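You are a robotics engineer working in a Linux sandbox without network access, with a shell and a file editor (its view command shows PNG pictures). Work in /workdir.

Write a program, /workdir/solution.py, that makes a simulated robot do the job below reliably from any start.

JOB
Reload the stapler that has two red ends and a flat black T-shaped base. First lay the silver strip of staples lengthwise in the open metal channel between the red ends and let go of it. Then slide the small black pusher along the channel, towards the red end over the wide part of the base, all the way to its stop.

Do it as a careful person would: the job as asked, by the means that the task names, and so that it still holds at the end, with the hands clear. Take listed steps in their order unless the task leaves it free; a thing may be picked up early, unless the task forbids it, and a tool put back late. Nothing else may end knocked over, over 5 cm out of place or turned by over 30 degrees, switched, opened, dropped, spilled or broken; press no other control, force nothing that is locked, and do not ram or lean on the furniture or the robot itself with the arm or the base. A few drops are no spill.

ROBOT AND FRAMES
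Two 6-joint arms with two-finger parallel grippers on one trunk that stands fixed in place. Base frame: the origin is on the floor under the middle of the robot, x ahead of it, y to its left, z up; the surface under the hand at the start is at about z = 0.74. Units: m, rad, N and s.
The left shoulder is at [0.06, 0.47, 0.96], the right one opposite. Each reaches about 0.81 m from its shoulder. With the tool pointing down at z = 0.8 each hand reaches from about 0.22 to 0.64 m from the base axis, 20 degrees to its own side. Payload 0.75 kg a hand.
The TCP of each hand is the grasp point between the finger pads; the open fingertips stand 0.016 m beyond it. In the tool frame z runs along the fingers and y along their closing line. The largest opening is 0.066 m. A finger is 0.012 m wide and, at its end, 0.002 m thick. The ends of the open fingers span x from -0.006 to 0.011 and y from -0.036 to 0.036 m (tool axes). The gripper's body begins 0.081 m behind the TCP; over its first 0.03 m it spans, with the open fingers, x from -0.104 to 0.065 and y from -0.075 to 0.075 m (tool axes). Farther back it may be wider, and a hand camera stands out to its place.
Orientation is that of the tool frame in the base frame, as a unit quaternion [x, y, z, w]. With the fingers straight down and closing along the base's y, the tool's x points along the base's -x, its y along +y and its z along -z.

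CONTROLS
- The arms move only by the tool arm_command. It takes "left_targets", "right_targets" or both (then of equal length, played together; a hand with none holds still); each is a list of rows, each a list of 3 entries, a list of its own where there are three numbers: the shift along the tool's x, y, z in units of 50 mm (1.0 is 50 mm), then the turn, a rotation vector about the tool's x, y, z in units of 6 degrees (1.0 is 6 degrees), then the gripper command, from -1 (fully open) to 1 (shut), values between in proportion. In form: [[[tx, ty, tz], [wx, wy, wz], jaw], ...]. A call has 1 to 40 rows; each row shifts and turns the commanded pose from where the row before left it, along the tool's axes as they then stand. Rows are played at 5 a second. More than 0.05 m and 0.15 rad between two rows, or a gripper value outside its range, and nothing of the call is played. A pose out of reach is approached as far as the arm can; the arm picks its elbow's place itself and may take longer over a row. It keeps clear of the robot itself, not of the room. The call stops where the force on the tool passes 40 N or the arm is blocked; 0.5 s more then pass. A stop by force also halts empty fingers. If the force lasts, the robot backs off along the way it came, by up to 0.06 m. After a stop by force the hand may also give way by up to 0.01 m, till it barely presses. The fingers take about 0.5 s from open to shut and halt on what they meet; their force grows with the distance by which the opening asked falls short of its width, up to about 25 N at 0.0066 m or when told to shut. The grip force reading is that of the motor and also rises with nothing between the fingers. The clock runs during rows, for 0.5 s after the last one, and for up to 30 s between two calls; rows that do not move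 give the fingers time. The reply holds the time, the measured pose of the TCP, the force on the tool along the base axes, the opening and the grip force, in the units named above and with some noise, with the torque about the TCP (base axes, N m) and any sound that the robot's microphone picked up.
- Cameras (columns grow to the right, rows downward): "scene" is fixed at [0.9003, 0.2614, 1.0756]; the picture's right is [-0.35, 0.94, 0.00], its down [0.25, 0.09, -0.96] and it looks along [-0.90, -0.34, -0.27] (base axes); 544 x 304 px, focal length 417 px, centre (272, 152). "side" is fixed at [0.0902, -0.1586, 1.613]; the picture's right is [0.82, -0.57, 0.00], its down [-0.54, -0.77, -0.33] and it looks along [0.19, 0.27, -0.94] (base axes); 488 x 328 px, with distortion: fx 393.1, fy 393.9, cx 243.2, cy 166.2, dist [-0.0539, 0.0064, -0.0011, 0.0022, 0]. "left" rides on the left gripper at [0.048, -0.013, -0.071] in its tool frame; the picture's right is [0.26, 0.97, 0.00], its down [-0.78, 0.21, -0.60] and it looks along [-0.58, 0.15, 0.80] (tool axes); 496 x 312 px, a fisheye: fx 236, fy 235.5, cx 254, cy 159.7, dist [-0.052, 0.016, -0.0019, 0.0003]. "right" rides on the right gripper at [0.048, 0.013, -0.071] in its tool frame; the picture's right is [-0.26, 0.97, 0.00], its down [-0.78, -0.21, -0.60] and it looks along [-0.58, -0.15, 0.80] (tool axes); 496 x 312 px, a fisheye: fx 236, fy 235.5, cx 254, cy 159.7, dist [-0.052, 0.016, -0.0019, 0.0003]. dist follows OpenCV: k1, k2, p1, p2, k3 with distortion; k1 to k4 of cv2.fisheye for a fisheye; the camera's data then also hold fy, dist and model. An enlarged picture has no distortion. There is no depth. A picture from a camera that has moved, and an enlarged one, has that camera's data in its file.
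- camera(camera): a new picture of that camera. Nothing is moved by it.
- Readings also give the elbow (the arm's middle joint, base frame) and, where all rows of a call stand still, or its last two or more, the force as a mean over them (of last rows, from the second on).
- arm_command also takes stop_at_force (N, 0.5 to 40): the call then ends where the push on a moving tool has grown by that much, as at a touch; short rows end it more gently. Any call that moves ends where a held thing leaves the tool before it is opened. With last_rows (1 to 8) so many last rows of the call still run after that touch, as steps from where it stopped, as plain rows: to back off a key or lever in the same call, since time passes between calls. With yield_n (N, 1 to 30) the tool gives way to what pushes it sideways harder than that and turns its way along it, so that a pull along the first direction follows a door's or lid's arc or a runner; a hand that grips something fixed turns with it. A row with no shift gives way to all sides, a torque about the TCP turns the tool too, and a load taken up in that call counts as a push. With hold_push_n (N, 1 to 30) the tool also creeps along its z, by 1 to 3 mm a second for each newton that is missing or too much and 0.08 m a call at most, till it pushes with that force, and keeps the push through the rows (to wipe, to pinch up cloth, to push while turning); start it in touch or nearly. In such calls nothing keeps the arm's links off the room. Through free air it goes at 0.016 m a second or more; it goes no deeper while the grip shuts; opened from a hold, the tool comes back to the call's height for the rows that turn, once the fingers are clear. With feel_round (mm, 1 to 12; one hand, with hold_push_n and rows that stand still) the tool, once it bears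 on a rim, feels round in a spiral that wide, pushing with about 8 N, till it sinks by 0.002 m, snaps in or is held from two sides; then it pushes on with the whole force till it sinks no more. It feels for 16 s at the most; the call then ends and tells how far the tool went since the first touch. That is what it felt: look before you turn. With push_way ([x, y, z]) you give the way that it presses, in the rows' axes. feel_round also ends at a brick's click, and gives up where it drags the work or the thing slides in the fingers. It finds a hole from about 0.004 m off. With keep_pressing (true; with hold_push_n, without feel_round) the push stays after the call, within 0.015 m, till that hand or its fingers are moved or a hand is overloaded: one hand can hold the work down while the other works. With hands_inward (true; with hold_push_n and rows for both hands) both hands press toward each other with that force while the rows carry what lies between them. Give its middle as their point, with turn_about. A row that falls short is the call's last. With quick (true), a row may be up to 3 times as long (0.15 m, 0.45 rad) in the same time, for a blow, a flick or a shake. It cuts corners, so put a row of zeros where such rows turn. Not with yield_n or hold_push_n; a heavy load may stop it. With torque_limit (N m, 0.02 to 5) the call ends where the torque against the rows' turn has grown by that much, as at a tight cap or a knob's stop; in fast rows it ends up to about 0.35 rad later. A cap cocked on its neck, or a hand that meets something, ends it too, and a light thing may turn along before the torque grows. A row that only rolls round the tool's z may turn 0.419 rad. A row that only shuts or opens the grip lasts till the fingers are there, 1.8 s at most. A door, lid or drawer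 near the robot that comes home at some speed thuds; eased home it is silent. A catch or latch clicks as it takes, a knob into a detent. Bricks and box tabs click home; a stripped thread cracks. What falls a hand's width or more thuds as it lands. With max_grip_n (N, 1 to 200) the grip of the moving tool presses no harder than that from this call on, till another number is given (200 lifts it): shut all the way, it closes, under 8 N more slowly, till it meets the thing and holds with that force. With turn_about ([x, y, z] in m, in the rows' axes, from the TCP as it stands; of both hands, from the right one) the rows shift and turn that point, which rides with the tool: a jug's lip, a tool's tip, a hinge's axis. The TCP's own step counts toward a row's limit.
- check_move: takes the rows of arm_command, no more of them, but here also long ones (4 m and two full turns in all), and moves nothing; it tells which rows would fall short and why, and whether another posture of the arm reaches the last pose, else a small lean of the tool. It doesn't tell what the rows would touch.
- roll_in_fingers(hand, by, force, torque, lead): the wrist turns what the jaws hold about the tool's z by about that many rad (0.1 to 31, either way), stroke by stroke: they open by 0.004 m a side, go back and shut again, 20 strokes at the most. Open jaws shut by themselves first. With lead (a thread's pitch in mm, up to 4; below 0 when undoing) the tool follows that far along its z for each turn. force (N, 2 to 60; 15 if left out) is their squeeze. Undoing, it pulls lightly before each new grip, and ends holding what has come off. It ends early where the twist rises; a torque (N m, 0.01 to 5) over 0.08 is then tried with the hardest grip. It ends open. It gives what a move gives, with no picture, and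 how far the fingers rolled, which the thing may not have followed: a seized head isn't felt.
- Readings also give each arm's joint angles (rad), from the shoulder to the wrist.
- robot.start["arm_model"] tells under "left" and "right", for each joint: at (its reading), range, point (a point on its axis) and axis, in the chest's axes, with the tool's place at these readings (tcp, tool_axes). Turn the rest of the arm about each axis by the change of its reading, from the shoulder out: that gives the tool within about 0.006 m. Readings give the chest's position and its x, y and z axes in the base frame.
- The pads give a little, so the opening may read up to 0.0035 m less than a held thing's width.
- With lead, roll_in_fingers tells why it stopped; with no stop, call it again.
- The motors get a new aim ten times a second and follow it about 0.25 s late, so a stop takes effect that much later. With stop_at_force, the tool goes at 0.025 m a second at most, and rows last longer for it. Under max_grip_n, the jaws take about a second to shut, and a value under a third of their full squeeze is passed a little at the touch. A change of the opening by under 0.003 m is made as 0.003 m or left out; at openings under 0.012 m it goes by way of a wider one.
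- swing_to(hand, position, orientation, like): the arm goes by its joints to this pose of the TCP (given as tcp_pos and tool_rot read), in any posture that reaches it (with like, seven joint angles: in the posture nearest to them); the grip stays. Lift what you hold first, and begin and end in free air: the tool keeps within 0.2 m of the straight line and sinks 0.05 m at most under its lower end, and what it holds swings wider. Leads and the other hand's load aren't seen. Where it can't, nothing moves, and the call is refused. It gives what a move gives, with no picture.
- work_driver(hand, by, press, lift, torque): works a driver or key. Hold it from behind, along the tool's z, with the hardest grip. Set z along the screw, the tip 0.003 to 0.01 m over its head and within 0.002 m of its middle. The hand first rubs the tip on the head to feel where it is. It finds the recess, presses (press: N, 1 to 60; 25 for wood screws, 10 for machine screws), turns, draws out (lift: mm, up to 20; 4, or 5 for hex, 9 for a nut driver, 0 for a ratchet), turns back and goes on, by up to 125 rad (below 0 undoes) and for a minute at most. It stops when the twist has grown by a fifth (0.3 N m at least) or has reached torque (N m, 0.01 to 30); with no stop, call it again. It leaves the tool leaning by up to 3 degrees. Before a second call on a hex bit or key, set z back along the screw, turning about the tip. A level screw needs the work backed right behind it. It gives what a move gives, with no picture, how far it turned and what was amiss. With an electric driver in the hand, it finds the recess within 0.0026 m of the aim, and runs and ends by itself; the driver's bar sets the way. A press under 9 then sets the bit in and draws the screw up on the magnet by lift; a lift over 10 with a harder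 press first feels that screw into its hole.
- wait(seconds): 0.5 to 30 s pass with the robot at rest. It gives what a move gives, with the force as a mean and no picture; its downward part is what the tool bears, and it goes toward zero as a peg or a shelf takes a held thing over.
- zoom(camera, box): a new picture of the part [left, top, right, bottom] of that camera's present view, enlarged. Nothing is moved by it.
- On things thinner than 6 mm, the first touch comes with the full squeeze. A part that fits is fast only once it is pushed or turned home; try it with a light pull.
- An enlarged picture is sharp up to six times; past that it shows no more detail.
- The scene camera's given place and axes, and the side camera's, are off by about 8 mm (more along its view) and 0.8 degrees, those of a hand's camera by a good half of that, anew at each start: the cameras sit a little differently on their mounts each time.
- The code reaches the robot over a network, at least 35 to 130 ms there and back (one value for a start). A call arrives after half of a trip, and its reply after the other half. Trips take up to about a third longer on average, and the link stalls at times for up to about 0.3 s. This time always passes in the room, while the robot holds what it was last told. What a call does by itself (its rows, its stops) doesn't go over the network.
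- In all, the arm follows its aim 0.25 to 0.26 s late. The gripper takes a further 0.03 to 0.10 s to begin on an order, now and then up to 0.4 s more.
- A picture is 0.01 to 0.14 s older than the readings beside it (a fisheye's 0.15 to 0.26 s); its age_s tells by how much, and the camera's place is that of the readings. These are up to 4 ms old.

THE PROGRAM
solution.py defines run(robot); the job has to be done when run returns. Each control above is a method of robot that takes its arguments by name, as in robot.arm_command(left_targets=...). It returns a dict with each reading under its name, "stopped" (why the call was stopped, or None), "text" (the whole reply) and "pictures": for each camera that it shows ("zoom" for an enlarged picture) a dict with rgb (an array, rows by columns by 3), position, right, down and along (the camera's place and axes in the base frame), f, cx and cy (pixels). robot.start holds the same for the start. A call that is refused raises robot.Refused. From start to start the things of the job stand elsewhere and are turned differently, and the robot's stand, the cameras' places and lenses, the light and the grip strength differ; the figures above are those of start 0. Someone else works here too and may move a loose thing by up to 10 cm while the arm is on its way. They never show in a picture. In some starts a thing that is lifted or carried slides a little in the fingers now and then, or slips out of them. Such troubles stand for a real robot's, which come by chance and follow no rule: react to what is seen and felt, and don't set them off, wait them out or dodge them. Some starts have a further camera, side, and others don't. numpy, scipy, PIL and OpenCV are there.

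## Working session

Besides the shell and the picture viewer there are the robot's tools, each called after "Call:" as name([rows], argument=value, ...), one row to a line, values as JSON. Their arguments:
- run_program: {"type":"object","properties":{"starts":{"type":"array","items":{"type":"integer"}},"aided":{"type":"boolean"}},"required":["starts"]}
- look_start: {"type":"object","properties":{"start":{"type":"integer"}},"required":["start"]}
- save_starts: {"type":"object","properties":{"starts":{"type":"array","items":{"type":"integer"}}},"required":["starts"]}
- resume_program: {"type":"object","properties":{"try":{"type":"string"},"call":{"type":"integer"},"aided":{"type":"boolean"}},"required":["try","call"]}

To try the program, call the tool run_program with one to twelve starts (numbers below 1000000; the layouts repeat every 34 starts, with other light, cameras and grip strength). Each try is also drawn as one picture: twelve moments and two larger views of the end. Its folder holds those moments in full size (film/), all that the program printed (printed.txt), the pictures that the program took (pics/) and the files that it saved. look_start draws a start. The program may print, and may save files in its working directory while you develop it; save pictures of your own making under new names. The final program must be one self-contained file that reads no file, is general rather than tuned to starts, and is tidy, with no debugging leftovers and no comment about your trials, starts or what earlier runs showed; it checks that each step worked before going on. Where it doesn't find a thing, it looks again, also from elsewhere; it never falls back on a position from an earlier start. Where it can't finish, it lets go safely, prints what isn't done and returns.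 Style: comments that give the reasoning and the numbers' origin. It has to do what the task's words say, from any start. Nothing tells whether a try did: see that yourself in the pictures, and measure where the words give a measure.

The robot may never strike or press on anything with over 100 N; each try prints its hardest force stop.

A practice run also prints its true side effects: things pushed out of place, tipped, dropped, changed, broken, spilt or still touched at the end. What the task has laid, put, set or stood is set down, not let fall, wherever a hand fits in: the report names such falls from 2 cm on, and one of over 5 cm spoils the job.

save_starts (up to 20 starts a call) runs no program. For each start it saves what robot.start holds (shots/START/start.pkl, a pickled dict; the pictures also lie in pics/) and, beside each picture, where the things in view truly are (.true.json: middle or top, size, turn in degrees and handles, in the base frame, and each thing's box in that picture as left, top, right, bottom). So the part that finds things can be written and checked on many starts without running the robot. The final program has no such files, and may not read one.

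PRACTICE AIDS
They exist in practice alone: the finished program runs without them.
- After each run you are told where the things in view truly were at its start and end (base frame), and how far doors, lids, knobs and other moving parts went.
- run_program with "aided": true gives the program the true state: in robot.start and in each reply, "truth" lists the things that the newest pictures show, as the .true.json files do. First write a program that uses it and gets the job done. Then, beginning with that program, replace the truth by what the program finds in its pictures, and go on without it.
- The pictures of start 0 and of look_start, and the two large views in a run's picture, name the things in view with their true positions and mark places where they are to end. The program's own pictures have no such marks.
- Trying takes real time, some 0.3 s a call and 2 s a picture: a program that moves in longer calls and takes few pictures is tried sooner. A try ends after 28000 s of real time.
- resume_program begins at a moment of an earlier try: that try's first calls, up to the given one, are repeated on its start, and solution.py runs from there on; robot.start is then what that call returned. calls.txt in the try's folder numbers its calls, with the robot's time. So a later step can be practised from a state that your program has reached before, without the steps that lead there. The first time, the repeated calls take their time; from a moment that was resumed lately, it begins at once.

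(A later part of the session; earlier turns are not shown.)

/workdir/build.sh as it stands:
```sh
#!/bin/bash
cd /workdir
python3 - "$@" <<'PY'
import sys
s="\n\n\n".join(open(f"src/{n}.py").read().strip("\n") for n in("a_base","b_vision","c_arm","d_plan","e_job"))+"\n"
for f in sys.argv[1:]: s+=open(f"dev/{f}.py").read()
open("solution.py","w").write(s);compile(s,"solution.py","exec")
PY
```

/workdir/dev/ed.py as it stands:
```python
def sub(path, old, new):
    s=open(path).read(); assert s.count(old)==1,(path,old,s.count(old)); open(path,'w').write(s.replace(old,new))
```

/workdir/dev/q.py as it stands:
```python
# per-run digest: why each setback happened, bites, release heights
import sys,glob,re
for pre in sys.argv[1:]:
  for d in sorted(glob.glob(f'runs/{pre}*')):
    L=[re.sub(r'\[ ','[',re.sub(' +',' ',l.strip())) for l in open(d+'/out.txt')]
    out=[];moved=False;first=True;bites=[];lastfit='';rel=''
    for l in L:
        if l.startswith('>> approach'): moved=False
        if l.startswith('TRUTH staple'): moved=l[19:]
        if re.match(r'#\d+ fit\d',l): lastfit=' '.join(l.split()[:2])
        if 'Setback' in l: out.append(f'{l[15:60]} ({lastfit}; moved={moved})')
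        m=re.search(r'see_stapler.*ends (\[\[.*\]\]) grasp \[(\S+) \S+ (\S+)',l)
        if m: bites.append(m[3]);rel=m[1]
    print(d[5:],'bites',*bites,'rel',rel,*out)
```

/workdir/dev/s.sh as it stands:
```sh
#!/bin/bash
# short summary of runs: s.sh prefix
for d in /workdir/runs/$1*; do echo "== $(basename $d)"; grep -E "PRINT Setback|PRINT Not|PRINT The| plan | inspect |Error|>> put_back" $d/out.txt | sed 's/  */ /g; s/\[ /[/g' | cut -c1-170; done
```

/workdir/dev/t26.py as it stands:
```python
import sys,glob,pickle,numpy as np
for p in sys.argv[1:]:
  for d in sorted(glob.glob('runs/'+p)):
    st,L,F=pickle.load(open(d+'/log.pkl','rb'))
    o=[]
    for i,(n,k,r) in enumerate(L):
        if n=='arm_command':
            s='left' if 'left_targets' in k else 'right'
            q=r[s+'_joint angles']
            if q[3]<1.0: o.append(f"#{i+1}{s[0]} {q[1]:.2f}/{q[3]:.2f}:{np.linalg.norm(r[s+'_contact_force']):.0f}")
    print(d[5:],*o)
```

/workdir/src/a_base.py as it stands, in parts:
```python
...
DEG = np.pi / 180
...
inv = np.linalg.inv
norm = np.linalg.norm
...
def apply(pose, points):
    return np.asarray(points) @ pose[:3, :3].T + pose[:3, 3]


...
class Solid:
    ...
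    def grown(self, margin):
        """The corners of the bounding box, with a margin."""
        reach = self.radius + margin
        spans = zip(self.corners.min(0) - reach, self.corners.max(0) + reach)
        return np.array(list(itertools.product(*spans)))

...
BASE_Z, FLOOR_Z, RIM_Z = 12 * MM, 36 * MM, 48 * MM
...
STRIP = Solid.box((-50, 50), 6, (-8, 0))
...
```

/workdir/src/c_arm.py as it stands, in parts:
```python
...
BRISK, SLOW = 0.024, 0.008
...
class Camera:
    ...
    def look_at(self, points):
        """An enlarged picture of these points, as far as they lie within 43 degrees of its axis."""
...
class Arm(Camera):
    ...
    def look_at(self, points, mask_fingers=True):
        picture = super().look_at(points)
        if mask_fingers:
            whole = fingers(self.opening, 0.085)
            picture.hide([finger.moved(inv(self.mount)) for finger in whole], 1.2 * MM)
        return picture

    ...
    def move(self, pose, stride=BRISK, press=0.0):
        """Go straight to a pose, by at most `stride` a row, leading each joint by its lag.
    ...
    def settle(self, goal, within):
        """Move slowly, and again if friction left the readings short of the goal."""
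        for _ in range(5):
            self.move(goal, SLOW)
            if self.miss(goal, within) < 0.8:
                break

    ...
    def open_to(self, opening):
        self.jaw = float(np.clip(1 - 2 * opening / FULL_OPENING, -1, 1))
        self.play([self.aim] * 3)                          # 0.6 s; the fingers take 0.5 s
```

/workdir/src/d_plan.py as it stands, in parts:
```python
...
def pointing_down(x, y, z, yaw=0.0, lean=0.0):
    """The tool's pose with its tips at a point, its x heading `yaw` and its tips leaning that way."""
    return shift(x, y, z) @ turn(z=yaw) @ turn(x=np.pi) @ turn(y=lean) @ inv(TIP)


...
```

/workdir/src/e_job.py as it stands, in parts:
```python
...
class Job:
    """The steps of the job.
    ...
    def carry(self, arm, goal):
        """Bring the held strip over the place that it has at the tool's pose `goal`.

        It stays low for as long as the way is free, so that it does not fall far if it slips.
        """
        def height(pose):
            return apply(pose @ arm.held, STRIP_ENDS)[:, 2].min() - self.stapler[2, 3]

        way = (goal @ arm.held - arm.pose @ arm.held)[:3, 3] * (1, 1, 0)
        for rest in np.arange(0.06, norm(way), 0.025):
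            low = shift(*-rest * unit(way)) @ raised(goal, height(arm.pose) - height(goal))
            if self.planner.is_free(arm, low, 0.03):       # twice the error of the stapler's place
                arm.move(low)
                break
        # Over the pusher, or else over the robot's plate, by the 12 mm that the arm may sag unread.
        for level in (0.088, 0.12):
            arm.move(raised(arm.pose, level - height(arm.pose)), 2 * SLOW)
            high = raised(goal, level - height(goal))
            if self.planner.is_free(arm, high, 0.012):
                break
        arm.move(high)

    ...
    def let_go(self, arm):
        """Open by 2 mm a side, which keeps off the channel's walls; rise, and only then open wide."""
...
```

```bash
cd /workdir && python3 - <<'E'
import sys;sys.path.insert(0,'dev')
from ed import sub
sub('src/e_job.py','''        for rest in np.arange(0.06, norm(way), 0.025):
''','''        for rest in np.arange(0.06, norm(way) - 0.04, 0.025):      # a shorter stretch gains nothing
''')
E
cat > dev/x_under.py <<'E'


# ---- experiment: after the hand-over, shove the strip under the channel
_place0 = Job.place
def _place1(self, arm, target):
    _place0(self, arm, target)
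    if target[2, 3] < RIM_Z and not getattr(self, "_done", False):
        self._done = True
        D = {0: 0.05, 1: 0.07, 2: 0.09}[int(np.searchsorted([0.515, 0.565], self.tried[0][0, 3]))]
        s = inv(self.stapler) @ self.strip
        def at(y, z): return self.stapler @ pointing_down(s[0, 3], s[1, 3] + 0.055 + y, BASE_Z + 0.004 + z, np.pi / 2, -20 * DEG)
        arm.open_to(0.003)
        arm.move(at(0.01, 0.08)); arm.settle(at(0.01, 0), (2, 1.5, 1.5))
        for y in np.linspace(0, -D, 4): arm.settle(at(y, 0), (3, 2, 1.5))
        arm.move(at(-D + 0.015, 0.02), SLOW)
        self.let_go(arm)
        arm.look_at(apply(self.strip, STRIP.grown(0.08)))
Job.place = _place1
E
./build.sh x_under wrap
```

```text
(no output)
```

Call:
run_program(starts=[83,92,134], aided=true)

```text
start 83: the program ran to its end; ended at 214 s after 115 calls; force stops 0; side effects: none; picture: runs/023_start83/film.png
truly, at the start (base frame, m): staple strip middle [0.541, 0.251, 0.744], turned -155.0 degrees; booklet stapler staple channel top [0.396, -0.085, 0.776], turned 135.0 degrees; booklet stapler staple pusher middle [0.346, -0.134, 0.793], slid to 0.0 (shut 0.0, open 0.046); rubber stamp middle [0.375, -0.332, 0.753], turned -135.0 degrees; rubber stamp middle [0.283, -0.339, 0.753], turned -129.0 degrees; booklet stapler arm middle [0.446, -0.035, 0.785], turned to -0.0 degrees (shut 0.0, open 5.0); booklet stapler middle [0.417, -0.064, 0.765], turned 135.0 degrees; gift tag middle [0.526, -0.37, 0.741], turned -130.0 degrees; open ink pad middle [0.424, -0.453, 0.747], turned -135.0 degrees; gift tag middle [0.589, -0.306, 0.741], turned -139.0 degrees; envelope middle [0.191, -0.46, 0.741], turned -133.0 degrees; eyelet press lever middle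 [0.708, -0.453, 0.941], turned to -0.0 degrees (shut 0.0, open 46.0); ink cube middle [0.679, -0.085, 0.755], turned -145.0 degrees; card scrap middle [0.346, -0.559, 0.741], turned -150.0 degrees
truly, at the end (base frame, m): staple strip middle [0.418, -0.062, 0.78], turned -45.0 degrees; booklet stapler staple channel top [0.396, -0.085, 0.776], turned 135.0 degrees; booklet stapler staple pusher middle [0.379, -0.102, 0.793], slid to 0.046 (shut 0.0, open 0.046); open ink pad middle [0.424, -0.453, 0.747], turned -135.0 degrees; rubber stamp middle [0.283, -0.339, 0.753], turned -129.0 degrees; rubber stamp middle [0.375, -0.332, 0.753], turned -135.0 degrees; card scrap middle [0.346, -0.559, 0.741], turned -150.0 degrees; envelope middle [0.191, -0.46, 0.741], turned -133.0 degrees; gift tag middle [0.526, -0.37, 0.741], turned -130.0 degrees; corner rounder lever middle [0.558, -0.646, 0.912], turned to -0.0 degrees (shut 0.0, open 46.0); wax seal stamp middle [0.318, -0.7, 0.782], turned -135.0 degrees; corner rounder ram middle [0.571, -0.655, 0.822], slid to -0.0 (shut 0.0, open 0.024); wax spoon middle [0.437, -0.719, 0.796], turned -135.0 degrees; corner rounder middle [0.566, -0.594, 0.8], turned -127.0 degrees; gift tag middle [0.589, -0.306, 0.741], turned -139.0 degrees; eyelet press lever middle [0.708, -0.453, 0.941], turned to -0.0 degrees (shut 0.0, open 46.0)
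truly, parts that move: booklet stapler staple pusher slides from 0 (shut) to 46 (open) mm: 0 at the start, 0 to 46 on the way, 46 at the end; booklet stapler arm turns from 0 (shut) to 5 (open) degrees: -0 at the start, -0 to 0.2 on the way, -0 at the end; eyelet press lever turns from 0 (shut) to 46 (open) degrees: -0 at the start, -0 to -0 on the way, -0 at the end; corner rounder lever turns from 0 (shut) to 46 (open) degrees: -0 at the start, -0 to -0 on the way, -0 at the end; corner rounder ram slides from 0 (shut) to 24 (open) mm: -0 at the start, -0 to -0 on the way, -0 at the end; dies drawer slides from 0 (shut) to 304 (open) mm: 0 at the start, 0 to 0 on the way, 0 at the end; stamp platform lid turns from 0 (shut) to 168 (open) degrees: -0.8 at the start, -0.8 to -0.8 on the way, -0.8 at the end
Done: the strip lies in the channel and the pusher is at its stop.

start 92: the program ran to its end; ended at 235 s after 129 calls; force stops 0; side effects: none; picture: runs/023_start92/film.png
truly, at the start (base frame, m): staple strip middle [0.588, 0.258, 0.744], turned -142.0 degrees; booklet stapler staple channel top [0.396, -0.085, 0.776], turned 135.0 degrees; booklet stapler staple pusher middle [0.346, -0.134, 0.793], slid to 0.0 (shut 0.0, open 0.046); booklet stapler arm middle [0.446, -0.035, 0.785], turned to -0.0 degrees (shut 0.0, open 5.0); booklet stapler middle [0.417, -0.064, 0.765], turned 135.0 degrees; rubber stamp middle [0.375, -0.332, 0.753], turned -135.0 degrees; rubber stamp middle [0.283, -0.339, 0.753], turned -129.0 degrees; gift tag middle [0.526, -0.37, 0.741], turned -130.0 degrees; gift tag middle [0.589, -0.306, 0.741], turned -139.0 degrees; open ink pad middle [0.424, -0.453, 0.747], turned -135.0 degrees; card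 blank middle [0.721, 0.071, 0.741], turned -136.0 degrees; envelope middle [0.191, -0.46, 0.741], turned -133.0 degrees; ink cube middle [0.679, -0.085, 0.755], turned -145.0 degrees
truly, at the end (base frame, m): staple strip middle [0.419, -0.062, 0.78], turned 135.0 degrees; booklet stapler staple channel top [0.396, -0.085, 0.776], turned 135.0 degrees; booklet stapler staple pusher middle [0.38, -0.102, 0.793], slid to 0.046 (shut 0.0, open 0.046); open ink pad middle [0.424, -0.453, 0.747], turned -135.0 degrees; rubber stamp middle [0.283, -0.339, 0.753], turned -129.0 degrees; rubber stamp middle [0.375, -0.332, 0.753], turned -135.0 degrees; card scrap middle [0.346, -0.559, 0.741], turned -150.0 degrees; envelope middle [0.191, -0.46, 0.741], turned -133.0 degrees; gift tag middle [0.526, -0.37, 0.741], turned -130.0 degrees; wax seal stamp middle [0.318, -0.7, 0.782], turned -135.0 degrees; wax spoon middle [0.437, -0.719, 0.796], turned -135.0 degrees; corner rounder middle [0.566, -0.594, 0.8], turned -127.0 degrees; gift tag middle [0.589, -0.306, 0.741], turned -139.0 degrees; powdered card middle [0.071, -0.594, 0.741], turned -137.0 degrees; eyelet press lever middle [0.708, -0.453, 0.941], turned to -0.0 degrees (shut 0.0, open 46.0); wax warmer middle [0.474, -0.757, 0.769], turned -135.0 degrees
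truly, parts that move: booklet stapler staple pusher slides from 0 (shut) to 46 (open) mm: 0 at the start, 0 to 46 on the way, 46 at the end; booklet stapler arm turns from 0 (shut) to 5 (open) degrees: -0 at the start, -0 to -0 on the way, -0 at the end; eyelet press lever turns from 0 (shut) to 46 (open) degrees: -0 at the start, -0 to -0 on the way, -0 at the end; heat gun power switch turns from 0 (shut) to 40 (open) degrees: -0 at the start, -0 to -0 on the way, -0 at the end; stamp platform lid turns from 0 (shut) to 168 (open) degrees: -0.8 at the start, -0.8 to -0.8 on the way, -0.8 at the end
Setback: the strip is not where it was
Done: the strip lies in the channel and the pusher is at its stop.

start 134: the program ran to its end; ended at 194 s after 103 calls; force stops 0; side effects: none; picture: runs/023_start134/film.png
truly, at the start (base frame, m): staple strip middle [0.489, 0.216, 0.744], turned 16.0 degrees; booklet stapler staple channel top [0.396, -0.085, 0.776], turned 135.0 degrees; booklet stapler staple pusher middle [0.346, -0.134, 0.793], slid to 0.0 (shut 0.0, open 0.046); rubber stamp middle [0.375, -0.332, 0.753], turned -135.0 degrees; rubber stamp middle [0.283, -0.339, 0.753], turned -129.0 degrees; booklet stapler arm middle [0.446, -0.035, 0.785], turned to -0.0 degrees (shut 0.0, open 5.0); booklet stapler middle [0.417, -0.064, 0.765], turned 135.0 degrees; gift tag middle [0.526, -0.37, 0.741], turned -130.0 degrees; open ink pad middle [0.424, -0.453, 0.747], turned -135.0 degrees; gift tag middle [0.589, -0.306, 0.741], turned -139.0 degrees; envelope middle [0.191, -0.46, 0.741], turned -133.0 degrees; eyelet press lever middle [0.708, -0.453, 0.941], turned to -0.0 degrees (shut 0.0, open 46.0); ink cube middle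 [0.679, -0.085, 0.755], turned -145.0 degrees
truly, at the end (base frame, m): staple strip middle [0.418, -0.062, 0.78], turned 135.0 degrees; booklet stapler staple channel top [0.396, -0.085, 0.776], turned 135.0 degrees; booklet stapler staple pusher middle [0.379, -0.102, 0.793], slid to 0.046 (shut 0.0, open 0.046); open ink pad middle [0.424, -0.453, 0.747], turned -135.0 degrees; rubber stamp middle [0.283, -0.339, 0.753], turned -129.0 degrees; rubber stamp middle [0.375, -0.332, 0.753], turned -135.0 degrees; card scrap middle [0.346, -0.559, 0.741], turned -150.0 degrees; envelope middle [0.191, -0.46, 0.741], turned -133.0 degrees; gift tag middle [0.526, -0.37, 0.741], turned -130.0 degrees; corner rounder lever middle [0.558, -0.646, 0.912], turned to -0.0 degrees (shut 0.0, open 46.0); wax seal stamp middle [0.318, -0.7, 0.782], turned -135.0 degrees; corner rounder ram middle [0.571, -0.655, 0.822], slid to -0.0 (shut 0.0, open 0.024); wax spoon middle [0.437, -0.719, 0.796], turned -135.0 degrees; corner rounder middle [0.566, -0.594, 0.8], turned -127.0 degrees; gift tag middle [0.589, -0.306, 0.741], turned -139.0 degrees; powdered card middle [0.071, -0.594, 0.741], turned -137.0 degrees
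truly, parts that move: booklet stapler staple pusher slides from 0 (shut) to 46 (open) mm: 0 at the start, 0 to 46 on the way, 46 at the end; booklet stapler arm turns from 0 (shut) to 5 (open) degrees: -0 at the start, -0 to -0 on the way, -0 at the end; eyelet press lever turns from 0 (shut) to 46 (open) degrees: -0 at the start, -0 to -0 on the way, -0 at the end; corner rounder ram slides from 0 (shut) to 24 (open) mm: -0 at the start, -0 to -0 on the way, -0 at the end; stamp platform lid turns from 0 (shut) to 168 (open) degrees: -0.8 at the start, -0.8 to -0.8 on the way, -0.8 at the end; heat gun power switch turns from 0 (shut) to 40 (open) degrees: -0 at the start, -0 to -0 on the way, -0 at the end; corner rounder lever turns from 0 (shut) to 46 (open) degrees: -0 at the start, -0 to -0 on the way, -0 at the end
Done: the strip lies in the channel and the pusher is at its stop.
```

```bash
cd /workdir && dev/s.sh 023; python3 dev/q.py 023; python3 dev/t26.py '023*'; for s in 83 92 134; do echo == $s; awk '/>> approach/{c++} c>=2' runs/023_start$s/out.txt | grep -E "TRUTH|>> (pick|place|approach|push)|SOUND" | sed 's/  */ /g; s/\[ /[/g; s/TRUTH //; s/staple strip//' | tr '\n' ' ' | cut -c1-1100; echo; done
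```

```text
== 023_start134
 plan left 0.64 strip [476. 214.3 763.1 0. 0. -74.9] grasp [0. 0. -6.1 -0. 8. -0. ] target [25. 85. 20. 0. 0. 90.] cpu 7.3
 plan right 2.45 strip [370. 12.7 762.1 -1.1 -0.5 134.7] grasp [0. 0.1 -5.6 -8.1 -7.9 1.1] target [-20. 0. 54.8 0. 0. 180. ] cpu 1.2
 plan right 3.1 strip [402. -5.7 757.8 0. 0. -45.3] grasp [0. 0. -6.3 8. 0. 0. ] target [-20. 0. 54.8 0. 0. 180. ] cpu 1.3
 inspect right travel 0.0 loaded True ends [[-76.4 0.9 35.7] [23.6 1.8 35.5]] cpu 0.9
 inspect right travel 0.0455 loaded True ends [[-45.4 1. 38.5] [54.6 0.7 37.4]] cpu 0.9
== 023_start83
 plan left 0.66 strip [526.7 259. 752.1 0. 0. -64.7] grasp [0. 0. -6.1 -0. 8. -0. ] target [25. 85. 20. 0. 0. 90.] cpu 7.5
 plan right 2.9 strip [377.9 19.7 764.5 -0.2 0.3 135.3] grasp [0. 0.1 -5.6 -8.1 -7.9 1.1] target [-20. 0. 54.8 0. 0. 180. ] cpu 1.6
 plan right 5.04 strip [419.8 -28.5 760.2 0. 0. -44.7] grasp [-20. 0. -6.3 8. 0. 0. ] target [-20. 0. 54.8 0. 0. 180. ] cpu 1.1
 inspect right travel 0.0005 loaded True ends [[-71.5 -0.3 36.7] [28.5 -0.5 36.3]] cpu 0.9
 inspect right travel 0.04575 loaded True ends [[-47.7 -0.4 35.8] [52.3 -0.3 35.8]] cpu 1.0
== 023_start92
 plan left 0.76 strip [576.1 254.6 751.5 0. 0. 128.6] grasp [0. 0. -6.1 -0. 8. -0. ] target [25. 85. 20. 0. 0. 90.] cpu 7.7
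PRINT Setback: the strip is not where it was
 plan left 0.72 strip [512.7 246.1 751.5 0. 0. 130.2] grasp [0. 0. -6.1 -0. 8. -0. ] target [25. 85. 20. 0. 0. 90.] cpu 7.5
 plan right 2.79 strip [376.4 20.5 762. -1.5 0.3 136.8] grasp [0. 0.1 -5.6 -8.1 -7.9 1.1] target [-20. 0. 54.8 0. 0. 180. ] cpu 1.5
 plan right 4.6 strip [418.6 -12. 759.5 0. 0. -43.2] grasp [-20. 0. -6.3 8. 0. 0. ] target [-20. 0. 54.8 0. 0. 180. ] cpu 1.5
 inspect right travel 0.0005 loaded True ends [[-74.9 -0.2 36.3] [25.1 1.7 35.9]] cpu 0.8
 inspect right travel 0.045 loaded True ends [[-44.7 -0. 37.1] [55.3 0. 36.6]] cpu 1.0
023_start134 bites -7.1 -7. -8.2 -8.2 -8.2 -8.2 rel [[29.4 0.1 48.1] [-70.6 0.3 48. ]]
023_start83 bites -5.7 -5.7 -7.3 -7.3 -7.3 -7.4 rel [[30.2 1.7 48.5] [-69.8 0.5 48. ]]
023_start92 bites -4.8 -4.7 -4.9 -7.5 -7.5 -7.5 -7.5 rel [[26.9 0.1 48. ] [-73.1 0.9 48. ]] the strip is not where it was (#13 fit5; moved=[0.524, 0.25, 0.744] -140.0)
023_start134 #55r 0.77/0.99:11 #56r 0.78/0.99:7 #59r 0.78/0.99:13
023_start83 #59r 0.78/0.97:28 #73r 0.96/0.98:27 #74r 0.90/0.95:9 #75r 0.90/0.95:32 #77r 0.88/0.91:10 #91r 0.74/1.00:9 #92r 0.74/0.98:9
023_start92 #14l 0.78/0.96:8 #15l 0.78/0.95:8 #70r 0.77/0.97:11 #71r 0.82/0.91:23 #72r 0.82/0.90:9 #75r 0.82/0.90:6
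== 83
>> approach >> pick    [0.422, -0.03, 0.757] 47.0   [0.388, 0.005, 0.765] 47.0   [0.387, 0.005, 0.805] 47.0   [0.387, 0.006, 0.808] 48.0 >> place right    [0.387, 0.007, 0.829] 48.0   [0.402, -0.076, 0.829] -43.0   [0.401, -0.079, 0.816] -45.0   [0.401, -0.079, 0.799] -45.0   [0.401, -0.079, 0.798] -45.0   [0.401, -0.078, 0.792] -44.0   [0.402, -0.079, 0.78] -45.0 >> push right    [0.418, -0.062, 0.78] -45.0 

== 92
>> approach >> pick    [0.526, 0.25, 0.744] -140.0   [0.526, 0.251, 0.789] -140.0 >> place left    [0.398, 0.059, 0.789] -136.0   [0.399, 0.059, 0.832] -135.0   [0.365, 0.008, 0.83] -135.0   [0.376, 0.017, 0.779] -135.0   [0.373, 0.016, 0.778] -135.0   [0.371, 0.015, 0.781] -137.0   [0.371, 0.014, 0.781] -137.0   [0.371, 0.014, 0.782] -137.0   [0.373, 0.014, 0.758] -135.0   [0.373, 0.014, 0.756] -133.0   [0.376, 0.006, 0.765] -139.0  booklet stapler [0.417, -0.064, 0.766] 135.0   [0.4, -0.015, 0.756] -139.0  booklet stapler [0.418, -0.064, 0.765] 135.0  booklet stapler [0.417, -0.064, 0.766] 135.0   [0.399, -0.013, 0.755] -139.0  booklet stapler [0.417, -0.063, 0.766] 135.0   [0.419, -0.034, 0.756] -139.0  booklet stapler [0.418, -0.064, 0.765] 135.0   [0.42, -0.035, 0.756] -139.0   [0.42, -0.036, 0.756] -139.0  booklet stapler [0.417, -0.063, 0.766] 135.0   [0.421, -0.036, 0.757] -139.0   [0.417, -0.031, 0.756] -140.0  booklet stapler [0.418, -0.064, 0.765] 135.0 >> approach >> pick    [0.417, -0.031, 0.757] -140.0   [0.385, 0.0, 0.76] -139.0   [0.383, -0.001, 0.796] -139.0   [0.383

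== 134
>> approach >> pick    [0.407, -0.02, 0.757] -135.0   [0.385, 0.0, 0.761] -135.0   [0.382, -0.001, 0.797] -135.0   [0.382, 0.001, 0.803] -134.0 >> place right    [0.383, 0.001, 0.83] -134.0   [0.399, -0.077, 0.832] 136.0   [0.403, -0.078, 0.819] 135.0   [0.402, -0.078, 0.802] 135.0   [0.4, -0.079, 0.792] 136.0   [0.4, -0.079, 0.78] 136.0 >> push right    [0.418, -0.062, 0.78] 135.0 
```

View /workdir/runs/023_start92/film.png

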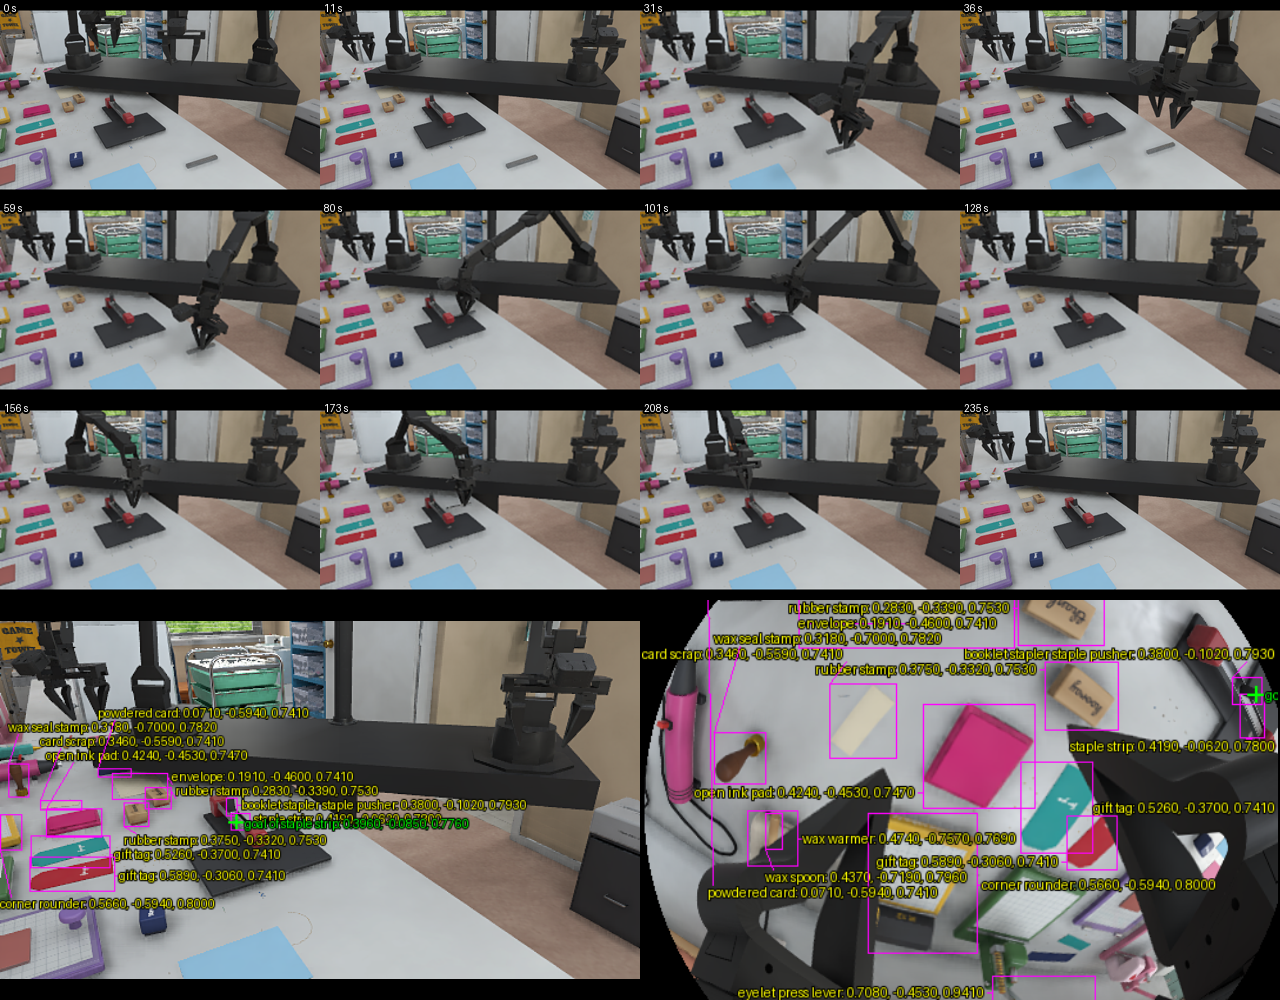

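```bash
cd /workdir && ./build.sh && awk 'length>108' solution.py; grep -n -i -E "trial|earlier run|start [0-9]|truth|debug|pickle|open\(|TODO" solution.py; python3 -m pyflakes solution.py 2>&1 | head; wc -l solution.py; cp solution.py dev/solution_v24.py; cat src/b_vision.py
```

```text
python3.13: No module named pyflakes
1490 solution.py
# ------------------------------------------------------------------------------ pictures

def camera_pose(data):
    return frame(squared(np.c_[data["right"], data["down"], data["along"]]), data["position"])


class Picture:
    """An undistorted picture.  Its methods take points in the camera's frame."""

    def __init__(self, data, pose):
        self.pose, self.f = pose, data["f"]
        self.centre = np.array([data["cx"], data["cy"]]) - 0.5
        # In logarithms, exposure and colour cast drop out of differences; 15 damps dark grain.
        rgb = np.asarray(data["rgb"], np.float32) + 15
        self.light = np.log(rgb.mean(2))
        self.red = np.log(rgb[..., 0] / rgb[..., 1])
        self.red -= np.median(self.red)
        self.free = np.zeros_like(self.light)
        self.free[2:-2, 2:-2] = 1

    def pixels(self, points):
        return points[..., :2] / np.maximum(points[..., 2:], MM) * self.f + self.centre

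    def sample(self, image, points):
        if not len(points):
            return np.zeros(points.shape[:-1])
        at = self.pixels(points).reshape(len(points), -1, 2).astype(np.float32)
        values = cv2.remap(image, at, None, cv2.INTER_LINEAR, borderMode=cv2.BORDER_REPLICATE)
        return values.reshape(points.shape[:-1])

    def without(self, solids, margin):
        """The mask of free pixels, less these bodies and a margin round them."""
        free = self.free.copy()
        ring = np.array([(np.cos(a), np.sin(a), 0) for a in np.arange(8) * np.pi / 4])
        for solid in solids:
            depths = solid.corners[:, None, 2:]
            reach = solid.radius + margin * depths / depths.max()      # as many pixels near as far
            points = (solid.corners[:, None] + ring * reach).reshape(-1, 3)
            hull = cv2.convexHull(np.clip(self.pixels(points), -3e4, 3e4).astype(np.int32))
            cv2.fillConvexPoly(free, hull, 0)
        return free

    def hide(self, solids, margin):
        self.free = self.without(solids, margin)

    def hide_under_plate(self):
        """Leave out the part of the table that the robot's plate hides."""
        normal = np.cross(*apply(inv(self.pose), [(PLATE_X, y, PLATE_Z) for y in (1, -1)]))
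        rows, columns = np.indices(self.free.shape, sparse=True)
        u, v = columns - self.centre[0], rows - self.centre[1]
        self.free[u * normal[0] + v * normal[1] + self.f * normal[2] > 0] = 0

    def shows(self, points):
        return self.sample(self.free, points) > 0.99

    def on_level(self, pixel, z):
        """Where a pixel's ray meets the height z (base frame)."""
        ray = self.pose[:3, :3] @ np.r_[(pixel - self.centre) / self.f, 1]
        return self.pose[:3, 3] + ray * (z - self.pose[2, 3]) / min(ray[2], -1e-3)


class Estimate:
    """A thing's pose in the camera's frame, held near a first guess.

    `spread` tells how far the guess may be off: three shifts and three turns in the frame
    `pivot`.  `error` is the present correction, in units of that spread.
    """

    def __init__(self, guess, pivot, spread):
        self.pivot, self.rest = pivot, inv(pivot) @ guess
        self.spread, self.error = np.asarray(spread, float), np.zeros(6)

    def pose_at(self, error):
        step = error * self.spread
        return self.pivot @ frame(rotation(step[3:]), step[:3]) @ self.rest

    @property
    def pose(self):
        return self.pose_at(self.error)

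    def fit(self, picture, points, seen, tangents, tolerance):
        """Bring model points onto lines that were seen (points and tangents, camera frame).

        Misses well beyond `tolerance` (px) count for little.  Returns the misses in px.
        """
        normals = unit(np.cross(seen, tangents))
        normals *= picture.f / (norm(normals[:, :2], axis=1) * seen[:, 2])[:, None]

        def misses(error):
            return (apply(self.pose_at(error), points) * normals).sum(1)

        for widen in (4, 2, 1, 1, 1):
            miss = misses(self.error)
            slope = np.array([(misses(self.error + 1e-4 * e) - miss) / 1e-4 for e in np.eye(6)])
            weighted = slope / (tolerance ** 2 + (miss / widen) ** 2)
            self.error = self.error - np.linalg.solve(weighted @ slope.T + np.eye(6),
                                                      weighted @ miss + self.error)
        return misses(self.error)


def loose(metres, radians):
    return [metres] * 3 + [radians] * 3


def best_offsets(response, offsets):
    """Place (between the samples, by a parabola) and height of each row's highest peak."""
    before, here, after = response[:, :-2], response[:, 1:-1], response[:, 2:]
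    peaks = np.where((here > before) & (here >= after), here, 0)
    at = np.arange(len(peaks)), peaks.argmax(1)
    bend = np.minimum(before[at] - 2 * here[at] + after[at], -1e-9)
    between = np.clip((before[at] - after[at]) / (2 * bend), -1, 1)
    return offsets[at[1] + 1] + between * (offsets[1] - offsets[0]), peaks[at]


# ------------------------------------------------------------------------------ outlines
# A model is a dict of outline samples by how they show: "dark" (lighter outside), "shade" (the
# same, but soft), "red" (less red outside) or "rim" (a thin light line).

def match_outline(picture, estimate, model_at, reaches):
    """Fit a model to the edges within each reach (px) in turn.

    Returns, by kind, which samples ended on an edge, well within the last reach.
    """
    for reach in reaches:
        pose, model = estimate.pose, model_at(estimate.pose)
        kinds = np.concatenate([[kind] * len(part) for kind, part in model.items()])
        if len(kinds) < 12:
            return {kind: np.zeros(1, bool) for kind in model}
        points, tangents, outwards = np.concatenate(list(model.values())).transpose(1, 0, 2)
        at = apply(pose, points)
        at /= at[:, 2:]
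        tangents, outwards = (v @ pose[:3, :3].T for v in (tangents, outwards))
        along = unit(tangents - at * tangents[:, 2:]) / picture.f
        across = np.cross(along, (0, 0, 1))
        across *= np.sign((across * (outwards - at * outwards[:, 2:])).sum(1))[:, None]
        offsets = np.arange(-reach - 3, reach + 3.1, 0.5)
        probes = (at[:, None, None] + across[:, None, None] * offsets[:, None, None]
                  + along[:, None, None] * np.arange(-2, 3)[:, None])
        light, red = (picture.sample(image, probes).mean(2) for image in (picture.light, picture.red))
        # Blur moves an edge's steepest point in the logarithm, but not in the light itself.
        light = np.exp(light - light.max(1, keepdims=True))
        response = np.select([kinds[:, None] == "rim", kinds[:, None] == "red"],
                             [-8 * ndimage.gaussian_filter1d(light, 4, order=2),
                              -ndimage.gaussian_filter1d(red * light, 2, order=1)],
                             ndimage.gaussian_filter1d(light, 2, order=1))
        offset, strength = best_offsets(response[:, 5:-5], offsets[5:-5])
        found = strength > 0.015                           # a step of about a tenth
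        seen = at + across * offset[:, None]
        tolerance = np.where(kinds == "shade", 25, max(0.6, reach / 5))
        miss = estimate.fit(picture, points[found], seen[found], along[found], tolerance[found])
        found[found] = abs(miss) < reach - 0.5
    return {kind: found[kinds == kind] for kind in model}


def search_outline(picture, estimate, model, bands):
    """Move an estimate that may be far off to where its model covers dark and red patches.

    Random poses are rated by the contrast between points a band inside and outside the
    outline, and drawn anew round the best ones while the band narrows.
    """
    random = np.random.default_rng(0)
    errors = random.normal(size=(3000, 6)) * 1.2
    for band in bands:
        steps = errors * estimate.spread
        turns = Rotation.from_rotvec(steps[:, 3:]).as_matrix()
        score = -0.002 * (errors ** 2).sum(1)
        for kind, image, weight in (("dark", picture.light, 1), ("shade", picture.light, 0.4),
                                    ("red", -picture.red, 0.4)):
            if len(model.get(kind, ())):
                part = model[kind][::1 + len(model[kind]) // 100]
                pairs = np.r_[part[:, 0] + band * part[:, 2], part[:, 0] - band * part[:, 2]]
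                pairs = apply(estimate.rest, pairs) @ turns.transpose(0, 2, 1) + steps[:, None, :3]
                pairs = apply(estimate.pivot, pairs).reshape(len(errors), 2, -1, 3)
                values = picture.sample(image, pairs)
                # Capped, so that no single strong edge decides; what is hidden counts half.
                contrast = np.clip(values[:, 0] - values[:, 1], -0.2, 0.6)
                score += weight * np.where(picture.shows(pairs).all(1), contrast, 0.3).mean(1)
        best = errors[np.argsort(-score)[:50]]
        scatter = 0.3 * np.cov(best.T) + np.diag(np.r_[0.4 * band / estimate.spread[:3], 0, 0, 0] ** 2)
        drawn = np.repeat(best, 20, 0) + random.multivariate_normal(np.zeros(6), scatter, 20 * len(best))
        errors = np.r_[best, drawn]
    estimate.error = best[0]


def stapler_model(picture, pose):
    """What shows of the stapler at this pose (camera frame)."""
    eye = inv(pose)[:3, 3]

    def visible(samples, behind):
        free = picture.without([solid.moved(pose) for solid in behind], 2 * MM)
        return samples[picture.sample(free, apply(pose, samples[:, 0])) > 0.99]

    rims = np.array([((x, y, RIM_Z), (1, 0, 0), (0, 1, 0))
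                     for x in np.arange(-88, 50, 3) * MM for y in (-RIM_Y, RIM_Y)])
    wide = visible(WIDE_BASE.outline(eye, 4 * MM), UPPER_PARTS + [STEM])
    stem = visible(STEM.outline(eye, 3 * MM), UPPER_PARTS + [WIDE_BASE])
    # A shadow lies under the base, and stands out by some mm round its wide part.  It shifts an
    # edge unless the base itself hides it from the camera.
    base, shaded = np.r_[wide, stem], np.r_[wide[:, 2, 2] < 0.3, stem[:, 2, 2] < -0.22]
    return {"dark": base[~shaded], "shade": base[shaded],
            "red": np.r_[visible(REAR_END.outline(eye, 3 * MM), [CHANNEL, TAB]),
                         visible(FRONT_END.outline(eye, 3 * MM), [CHANNEL, TAB])],
            "rim": visible(rims, [REAR_END, FRONT_END, TAB])}


def fit_stapler(picture, guess, pivot, spread):
    """The stapler's pose (camera frame) near a guess, or None if it isn't there.

    The best of a wide search, a narrow one and none is taken.  Shadows and glare may spoil a
    part of the outline, but 70 % of what is in view has to lie on edges, and 40 samples (about
    14 cm) at least.  So has most of the red outline, which other dark slabs lack.
    """
    def model(pose):
        return stapler_model(picture, pose)

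    best, best_share = None, 0.7
    for bands in ((11, 9, 7, 5, 3, 2), (6, 5, 4, 3, 2, 1.5), ()):
        estimate = Estimate(guess, pivot, spread)
        if bands:
            search_outline(picture, estimate, model(guess if best is None else best), np.array(bands) * MM)
        found = match_outline(picture, estimate, model, (10, 6, 4, 3, 3))
        edges = np.r_[found["dark"], found["red"]]
        if edges.sum() >= 40 and found["red"].sum() + 5 > 0.6 * len(found["red"]):
            # From the side, a rim merges with its wall, so the rims count for less.
            share = (edges.sum() + 0.3 * found["rim"].sum()) / (len(edges) + 0.3 * len(found["rim"]))
            if share > best_share:
                best, best_share = estimate.pose, share
    return best


def stapler_guesses(picture):
    """Poses (base frame) given by pairs of red patches, best first by how dark their T is.

    A red patch has half as much red again as green.  The pair's spacing may be off by a fifth,
    since a camera that looks low over the table turns a degree of tilt into centimetres.
    """
    red = (cv2.GaussianBlur(picture.red, (0, 0), 1) > 0.45).astype(np.uint8)
    _, _, stats, centres = cv2.connectedComponentsWithStats(red)
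    centres = centres[1:][stats[1:, cv2.CC_STAT_AREA] > 25]
    rear, front = REAR_END.corners.mean(0), FRONT_END.corners.mean(0)
    rated = []
    for pixel_a, pixel_b in itertools.permutations(centres, 2):
        a, b = picture.on_level(pixel_a, TABLE_Z + rear[2]), picture.on_level(pixel_b, TABLE_Z + front[2])
        if abs(norm(b - a) - norm(front - rear)) > 0.045 or norm(a[:2]) > 1:
            continue
        pose = (shift(*(a + b)[:2] / 2, TABLE_Z) @ turn(z=np.arctan2(b[1] - a[1], b[0] - a[0]))
                @ shift(-(rear + front)[0] / 2))
        seen = inv(picture.pose) @ pose
        model = stapler_model(picture, seen)
        dark = np.r_[model["dark"], model["shade"]]
        if len(dark) > 40:
            inside, outside = (picture.sample(picture.light, apply(seen, dark[:, 0] + band * dark[:, 2]))
                               for band in (-12 * MM, 12 * MM))
            rated.append((np.clip(outside - inside, -0.6, 0.6).mean(), pose))
    return [pose for contrast, pose in sorted(rated, key=lambda r: -r[0]) if contrast > 0.2]


def fit_pusher(picture, stapler):
    """How far the pusher has gone: where its black tab breaks the channel's bright middle line.

    None if no place is darker than its surround by a sixth.
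    """
    eye = inv(stapler)[:3, 3]
    travels = np.arange(-5, 52, 0.25) * MM
    contrasts = []
    for travel in travels:
        samples = TAB.moved(shift(travel)).outline(eye, 2 * MM)
        samples = samples[abs(samples[:, 0, 1]) < 4 * MM]
        bands = samples[:, 2:] * np.array([[0.4], [0.8], [1.5], [2.5]]) * MM
        outside, inside = (picture.sample(picture.light, apply(stapler, samples[:, :1] + side * bands))
                           for side in (1, -1))
        contrasts.append((outside - inside).mean())
    return travels[np.argmax(contrasts)] if max(contrasts) > 0.15 else None


def fit_fingers(picture, guess, opening):
    """The tool's pose (camera frame) from the fingertips' outline, and the share that fits."""
    def model(pose):
        eye = inv(pose)[:3, 3]
        samples = np.concatenate([finger.outline(eye, MM) for finger in fingers(opening, 0.05)])
        samples = samples[samples[:, 0, 2] > TIP[2, 3] - 25 * MM]      # they curve farther up
        return {"dark": samples[picture.shows(apply(pose, samples[:, 0]))]}

    estimate = Estimate(guess, guess @ TIP, loose(6 * MM, 0.25 * DEG))  # the mount's stated error
    search_outline(picture, estimate, model(guess), np.geomspace(4, 0.5, 14) * MM)
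    found = match_outline(picture, estimate, model, (16, 10, 6, 3, 2))
    return estimate.pose, found["dark"].mean()


# ------------------------------------------------------------------------------ the strip

def level_view(picture, image, plane, xs, ys):
    """An image resampled on a plane (camera frame), and where the picture shows that plane."""
    points = apply(plane, grid(xs, ys))
    pixels_a_step = (xs[1] - xs[0]) * picture.f / norm(plane[:3, 3])
    smooth = cv2.GaussianBlur(image, (0, 0), max(0.3, 0.4 * pixels_a_step))
    return picture.sample(smooth, points), picture.shows(points)


def bar_scores(images, step, surround):
    """How well a strip-sized bar is filled, for each place and direction.

    `images(angle)` gives the evidence for a bar in that direction.  The bar is rated by the
    weaker ones of its five sections, less the evidence `surround` to its sides and past its ends.
    """
    angles = np.arange(0, 180, 5) * DEG
    scores = []
    for angle in angles:
        image = cv2.GaussianBlur(images(angle), (0, 0), 2.5 * MM / step)

        def at(along, across):
            x, y = rotation((0, 0, angle))[:2, :2] @ (along, across) / step
            return cv2.warpAffine(image, np.array([[1, 0, -y], [0, 1, -x]]), image.shape[::-1])

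        places = np.linspace(-42, 42, 5) * MM
        sections = np.sort([at(x, 0) - np.maximum(at(x, surround), at(x, -surround)) for x in places], 0)
        scores.append(sections[:4].mean(0) - 0.3 * (at(-62 * MM, 0) + at(62 * MM, 0)))
    return np.max(scores, 0), angles[np.argmax(scores, 0)]


def best_bars(score, angle, plane, xs, ys, least, count):
    """Poses of the highest peaks of `bar_scores`, 3 cm or more apart."""
    peak = (score == ndimage.maximum_filter(score, int(0.06 / (xs[1] - xs[0])))) & (score > least)
    order = np.argwhere(peak)[np.argsort(-score[peak])[:count]]
    return [plane @ shift(xs[i], ys[j]) @ turn(z=angle[i, j]) for i, j in order]


def strip_guesses(picture):
    """Poses (base frame) of strip-sized bars that stand out from the table within the arms' reach."""
    step = 3 * MM
    plane = shift(0.45, 0, TABLE_Z + STRIP_HEIGHT / 2)
    xs, ys = np.arange(-0.33, 0.33, step), np.arange(-0.7, 0.7, step)
    light, shown = level_view(picture, picture.light, inv(picture.pose) @ plane, xs, ys)
    red, _ = level_view(picture, picture.red, inv(picture.pose) @ plane, xs, ys)
    if not shown.any():
        return []
    # A median over 7 cm wipes out the strip.  Evidence is what is grey, lies on light ground and
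    # is darker or lighter than any ground near it, which leaves out the edges of large things.
    ground = cv2.medianBlur(np.uint8((light - 2.7) * 85), 23) / np.float32(85) + np.float32(2.7)
    low, high = ndimage.minimum_filter(ground, 7), ndimage.maximum_filter(ground, 7)
    evidence = np.tanh(abs(light - light.clip(low, high)) / 0.3)
    evidence *= shown & (abs(red) < 0.25) & (low > np.percentile(ground[shown], 70) - 0.6)
    score, angle = bar_scores(lambda _: evidence, step, 25 * MM)
    return best_bars(score, angle, plane @ shift(z=STRIP_HEIGHT / 2), xs, ys, 0.01, 4)


def seam_guesses(picture, centre, radius):
    """Level poses (base frame) near `centre` at which the picture has the seams' rhythm."""
    step, thin = 0.5 * MM, 4
    size = cv2.getOptimalDFTSize(int((2 * radius + 0.13) / step / thin)) * thin
    xs = (np.arange(size) - size / 2) * step
    plane = shift(*centre)
    light, shown = level_view(picture, picture.light, inv(picture.pose) @ plane, xs, xs)
    # Closing fills thin dark lines but leaves plain edges alone.
    lines = cv2.morphologyEx(light, cv2.MORPH_BLACKHAT, np.ones((5, 5)))
    spectrum = np.fft.fft2(np.tanh(lines / 0.1) * shown)
    fx, fy = np.meshgrid(*[np.fft.fftfreq(size, step) * PITCH] * 2, indexing="ij")

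    def rhythm(angle):
        # Wide enough for a scale that is 15 % off; folding the spectrum thins the result.
        band = spectrum * np.exp(-((fx - np.cos(angle)) ** 2 + (fy - np.sin(angle)) ** 2) / 0.06)
        folded = band.reshape(thin, size // thin, thin, -1).mean((0, 2))
        return np.sqrt(abs(np.fft.ifft2(folded))).astype(np.float32)

    score, angle = bar_scores(rhythm, step * thin, 20 * MM)
    return best_bars(score, angle, plane, xs[::thin], xs[::thin], 0.01, 2)


def seam_depths(picture, pose, xs, ys):
    """How much darker than both its neighbours each place of the strip's top is (0 if hidden)."""
    light, shown = level_view(picture, picture.light, pose, xs, ys)
    light = ndimage.gaussian_filter(light, (0.15 * MM / (xs[1] - xs[0]), 0.4 * MM / (ys[1] - ys[0])))
    aside = int(round(1.1 * MM / (xs[1] - xs[0])))
    # A lamp's glare hides seams, too.
    shown &= ndimage.minimum_filter(light, (4 * aside + 1, 4 * aside + 1)) < picture.light.max() - 0.02
    before, after = np.roll(light, aside, 0), np.roll(light, -aside, 0)
    return ((before + after) / 2 - light - 0.4 * abs(before - after)) * shown, shown


def fit_strip(picture, guess, spread):
    """The strip's pose (camera frame) near a guess, from its seams; None if it isn't there.

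    The fingers may hide much of it, so 7 of the 25 seams are enough.
    """
    estimate = Estimate(guess, guess, spread)
    step = 0.2 * MM
    xs, ys = np.arange(-550, 551) * step, np.arange(-80, 81) * step
    middle = abs(ys) < 4 * MM

    def sideways(profiles):
        """The middle of the 12 mm band in profiles across the strip."""
        kernel = np.r_[-np.ones(10), np.ones(10), np.full(41, 0.3), np.ones(10), -np.ones(10)]
        return best_offsets(ndimage.correlate1d(profiles, kernel, mode="constant"), ys)[0]

    def fit(pose, points, seen, lengthwise, tolerance):
        tangents = np.where(np.array(lengthwise)[:, None], pose[:3, 0], pose[:3, 1])
        return estimate.fit(picture, points, apply(pose, seen), tangents, tolerance)

    # First the centre line, from where the rhythm is strong, whatever its phase.
    pose = estimate.pose
    depth, shown = seam_depths(picture, pose, xs, ys)
    places = np.array([x for x in SEAMS[2::4] if shown[np.searchsorted(xs, x), middle].all()])
    if len(places) < 2:
        return None
    waves = np.exp(2j * np.pi * xs / PITCH - ((xs - places[:, None]) / (6 * MM)) ** 2)
    points = np.outer(places, (1, 0, 0))
    fit(pose, points, points + np.outer(sideways(abs(waves @ depth)), (0, 1, 0)), [True] * len(places), 1)

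    # Then which seam is which: try every shift, scale and foreshortening of the row.  A seam
    # counts for a match, against it where it is missing, and not at all where it is hidden.
    pose = estimate.pose
    depth, shown = seam_depths(picture, pose, xs, ys)
    profile, shown = depth[:, middle].mean(1), shown[:, middle].all(1)
    inside = shown & (abs(xs) < STRIP_LENGTH / 2)
    if inside.sum() * step < 7 * PITCH:
        return None
    typical = max(np.percentile(profile[inside], 90), 0.004)
    vote = (np.tanh(ndimage.maximum_filter1d(profile, 3).clip(0) / (0.7 * typical)) - 0.4) * shown
    phase, scale, taper, x = np.ix_(np.arange(-2, 2, 0.4) * MM, np.arange(0.8, 1.2, 0.008),
                                    np.arange(-2.4, 2.5, 0.2), np.arange(-24, 25) * PITCH)
    rows = phase + scale * x / (1 - taper * x)
    score = sliding_window_view(np.interp(rows, xs, vote), len(SEAMS), -1).sum(-1)
    farther = (scale - 1) * norm(pose[:3, 3])
    score -= 0.1 * (((phase + SEAMS) / spread[0]) ** 2 + (farther / spread[2]) ** 2 + taper ** 2)
    row = sliding_window_view(rows, len(SEAMS), -1)[np.unravel_index(score.argmax(), score.shape)]
    hit = np.interp(row, xs, vote) > 0
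    if hit.sum() < 7:
        return None
    points, seen = (np.tile(np.outer(x[hit], (1, 0, 0)), (2, 1)) for x in (SEAMS, row))
    fit(pose, points, seen, [False] * hit.sum() + [True] * hit.sum(), 1)

    # Last, each seam's two halves and its ends.
    near = np.arange(-7, 8)
    at_seams = np.rint((SEAMS - xs[0]) / step).astype(int)[:, None] + near
    for _ in range(3):
        pose = estimate.pose
        depth, shown = seam_depths(picture, pose, xs, ys)
        visible = shown[at_seams][:, :, middle].all((1, 2))
        seams, patches = SEAMS[visible], depth[at_seams[visible]]
        points, seen, strengths = [], [], []
        for y in (-3 * MM, 3 * MM):
            offset, strength = best_offsets(patches[:, :, abs(ys - y) < 2 * MM].mean(2), near * step)
            points.append(np.c_[seams, 0 * seams + y, 0 * seams])
            seen.append(points[-1] + np.outer(offset, (1, 0, 0)))
            strengths.append(strength)
        # The seams run on down the sides, so their middle shows a little below the top.
        points.append(np.c_[seams, 0 * seams, 0 * seams - 1.5 * MM])
        seen.append(np.c_[seams, sideways(patches[:, abs(near) <= 1].mean(1)), 0 * seams])
        clear = np.min(strengths, 0) > 0.2 * typical
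        if clear.sum() < 7:
            return None
        points, seen = (np.concatenate([part[clear] for part in parts]) for parts in (points, seen))
        miss = fit(pose, points, seen, np.repeat([False, False, True], clear.sum()), 0.5)
    # Grain would put its false seams anywhere within 1.4 mm; true ones lie within 0.3 mm.
    good = (abs(miss.reshape(3, -1)[:2]) * norm(pose[:3, 3]) / picture.f < 0.3 * MM).all(0).sum()
    return estimate.pose if good >= max(7, 0.6 * visible.sum()) else None
```

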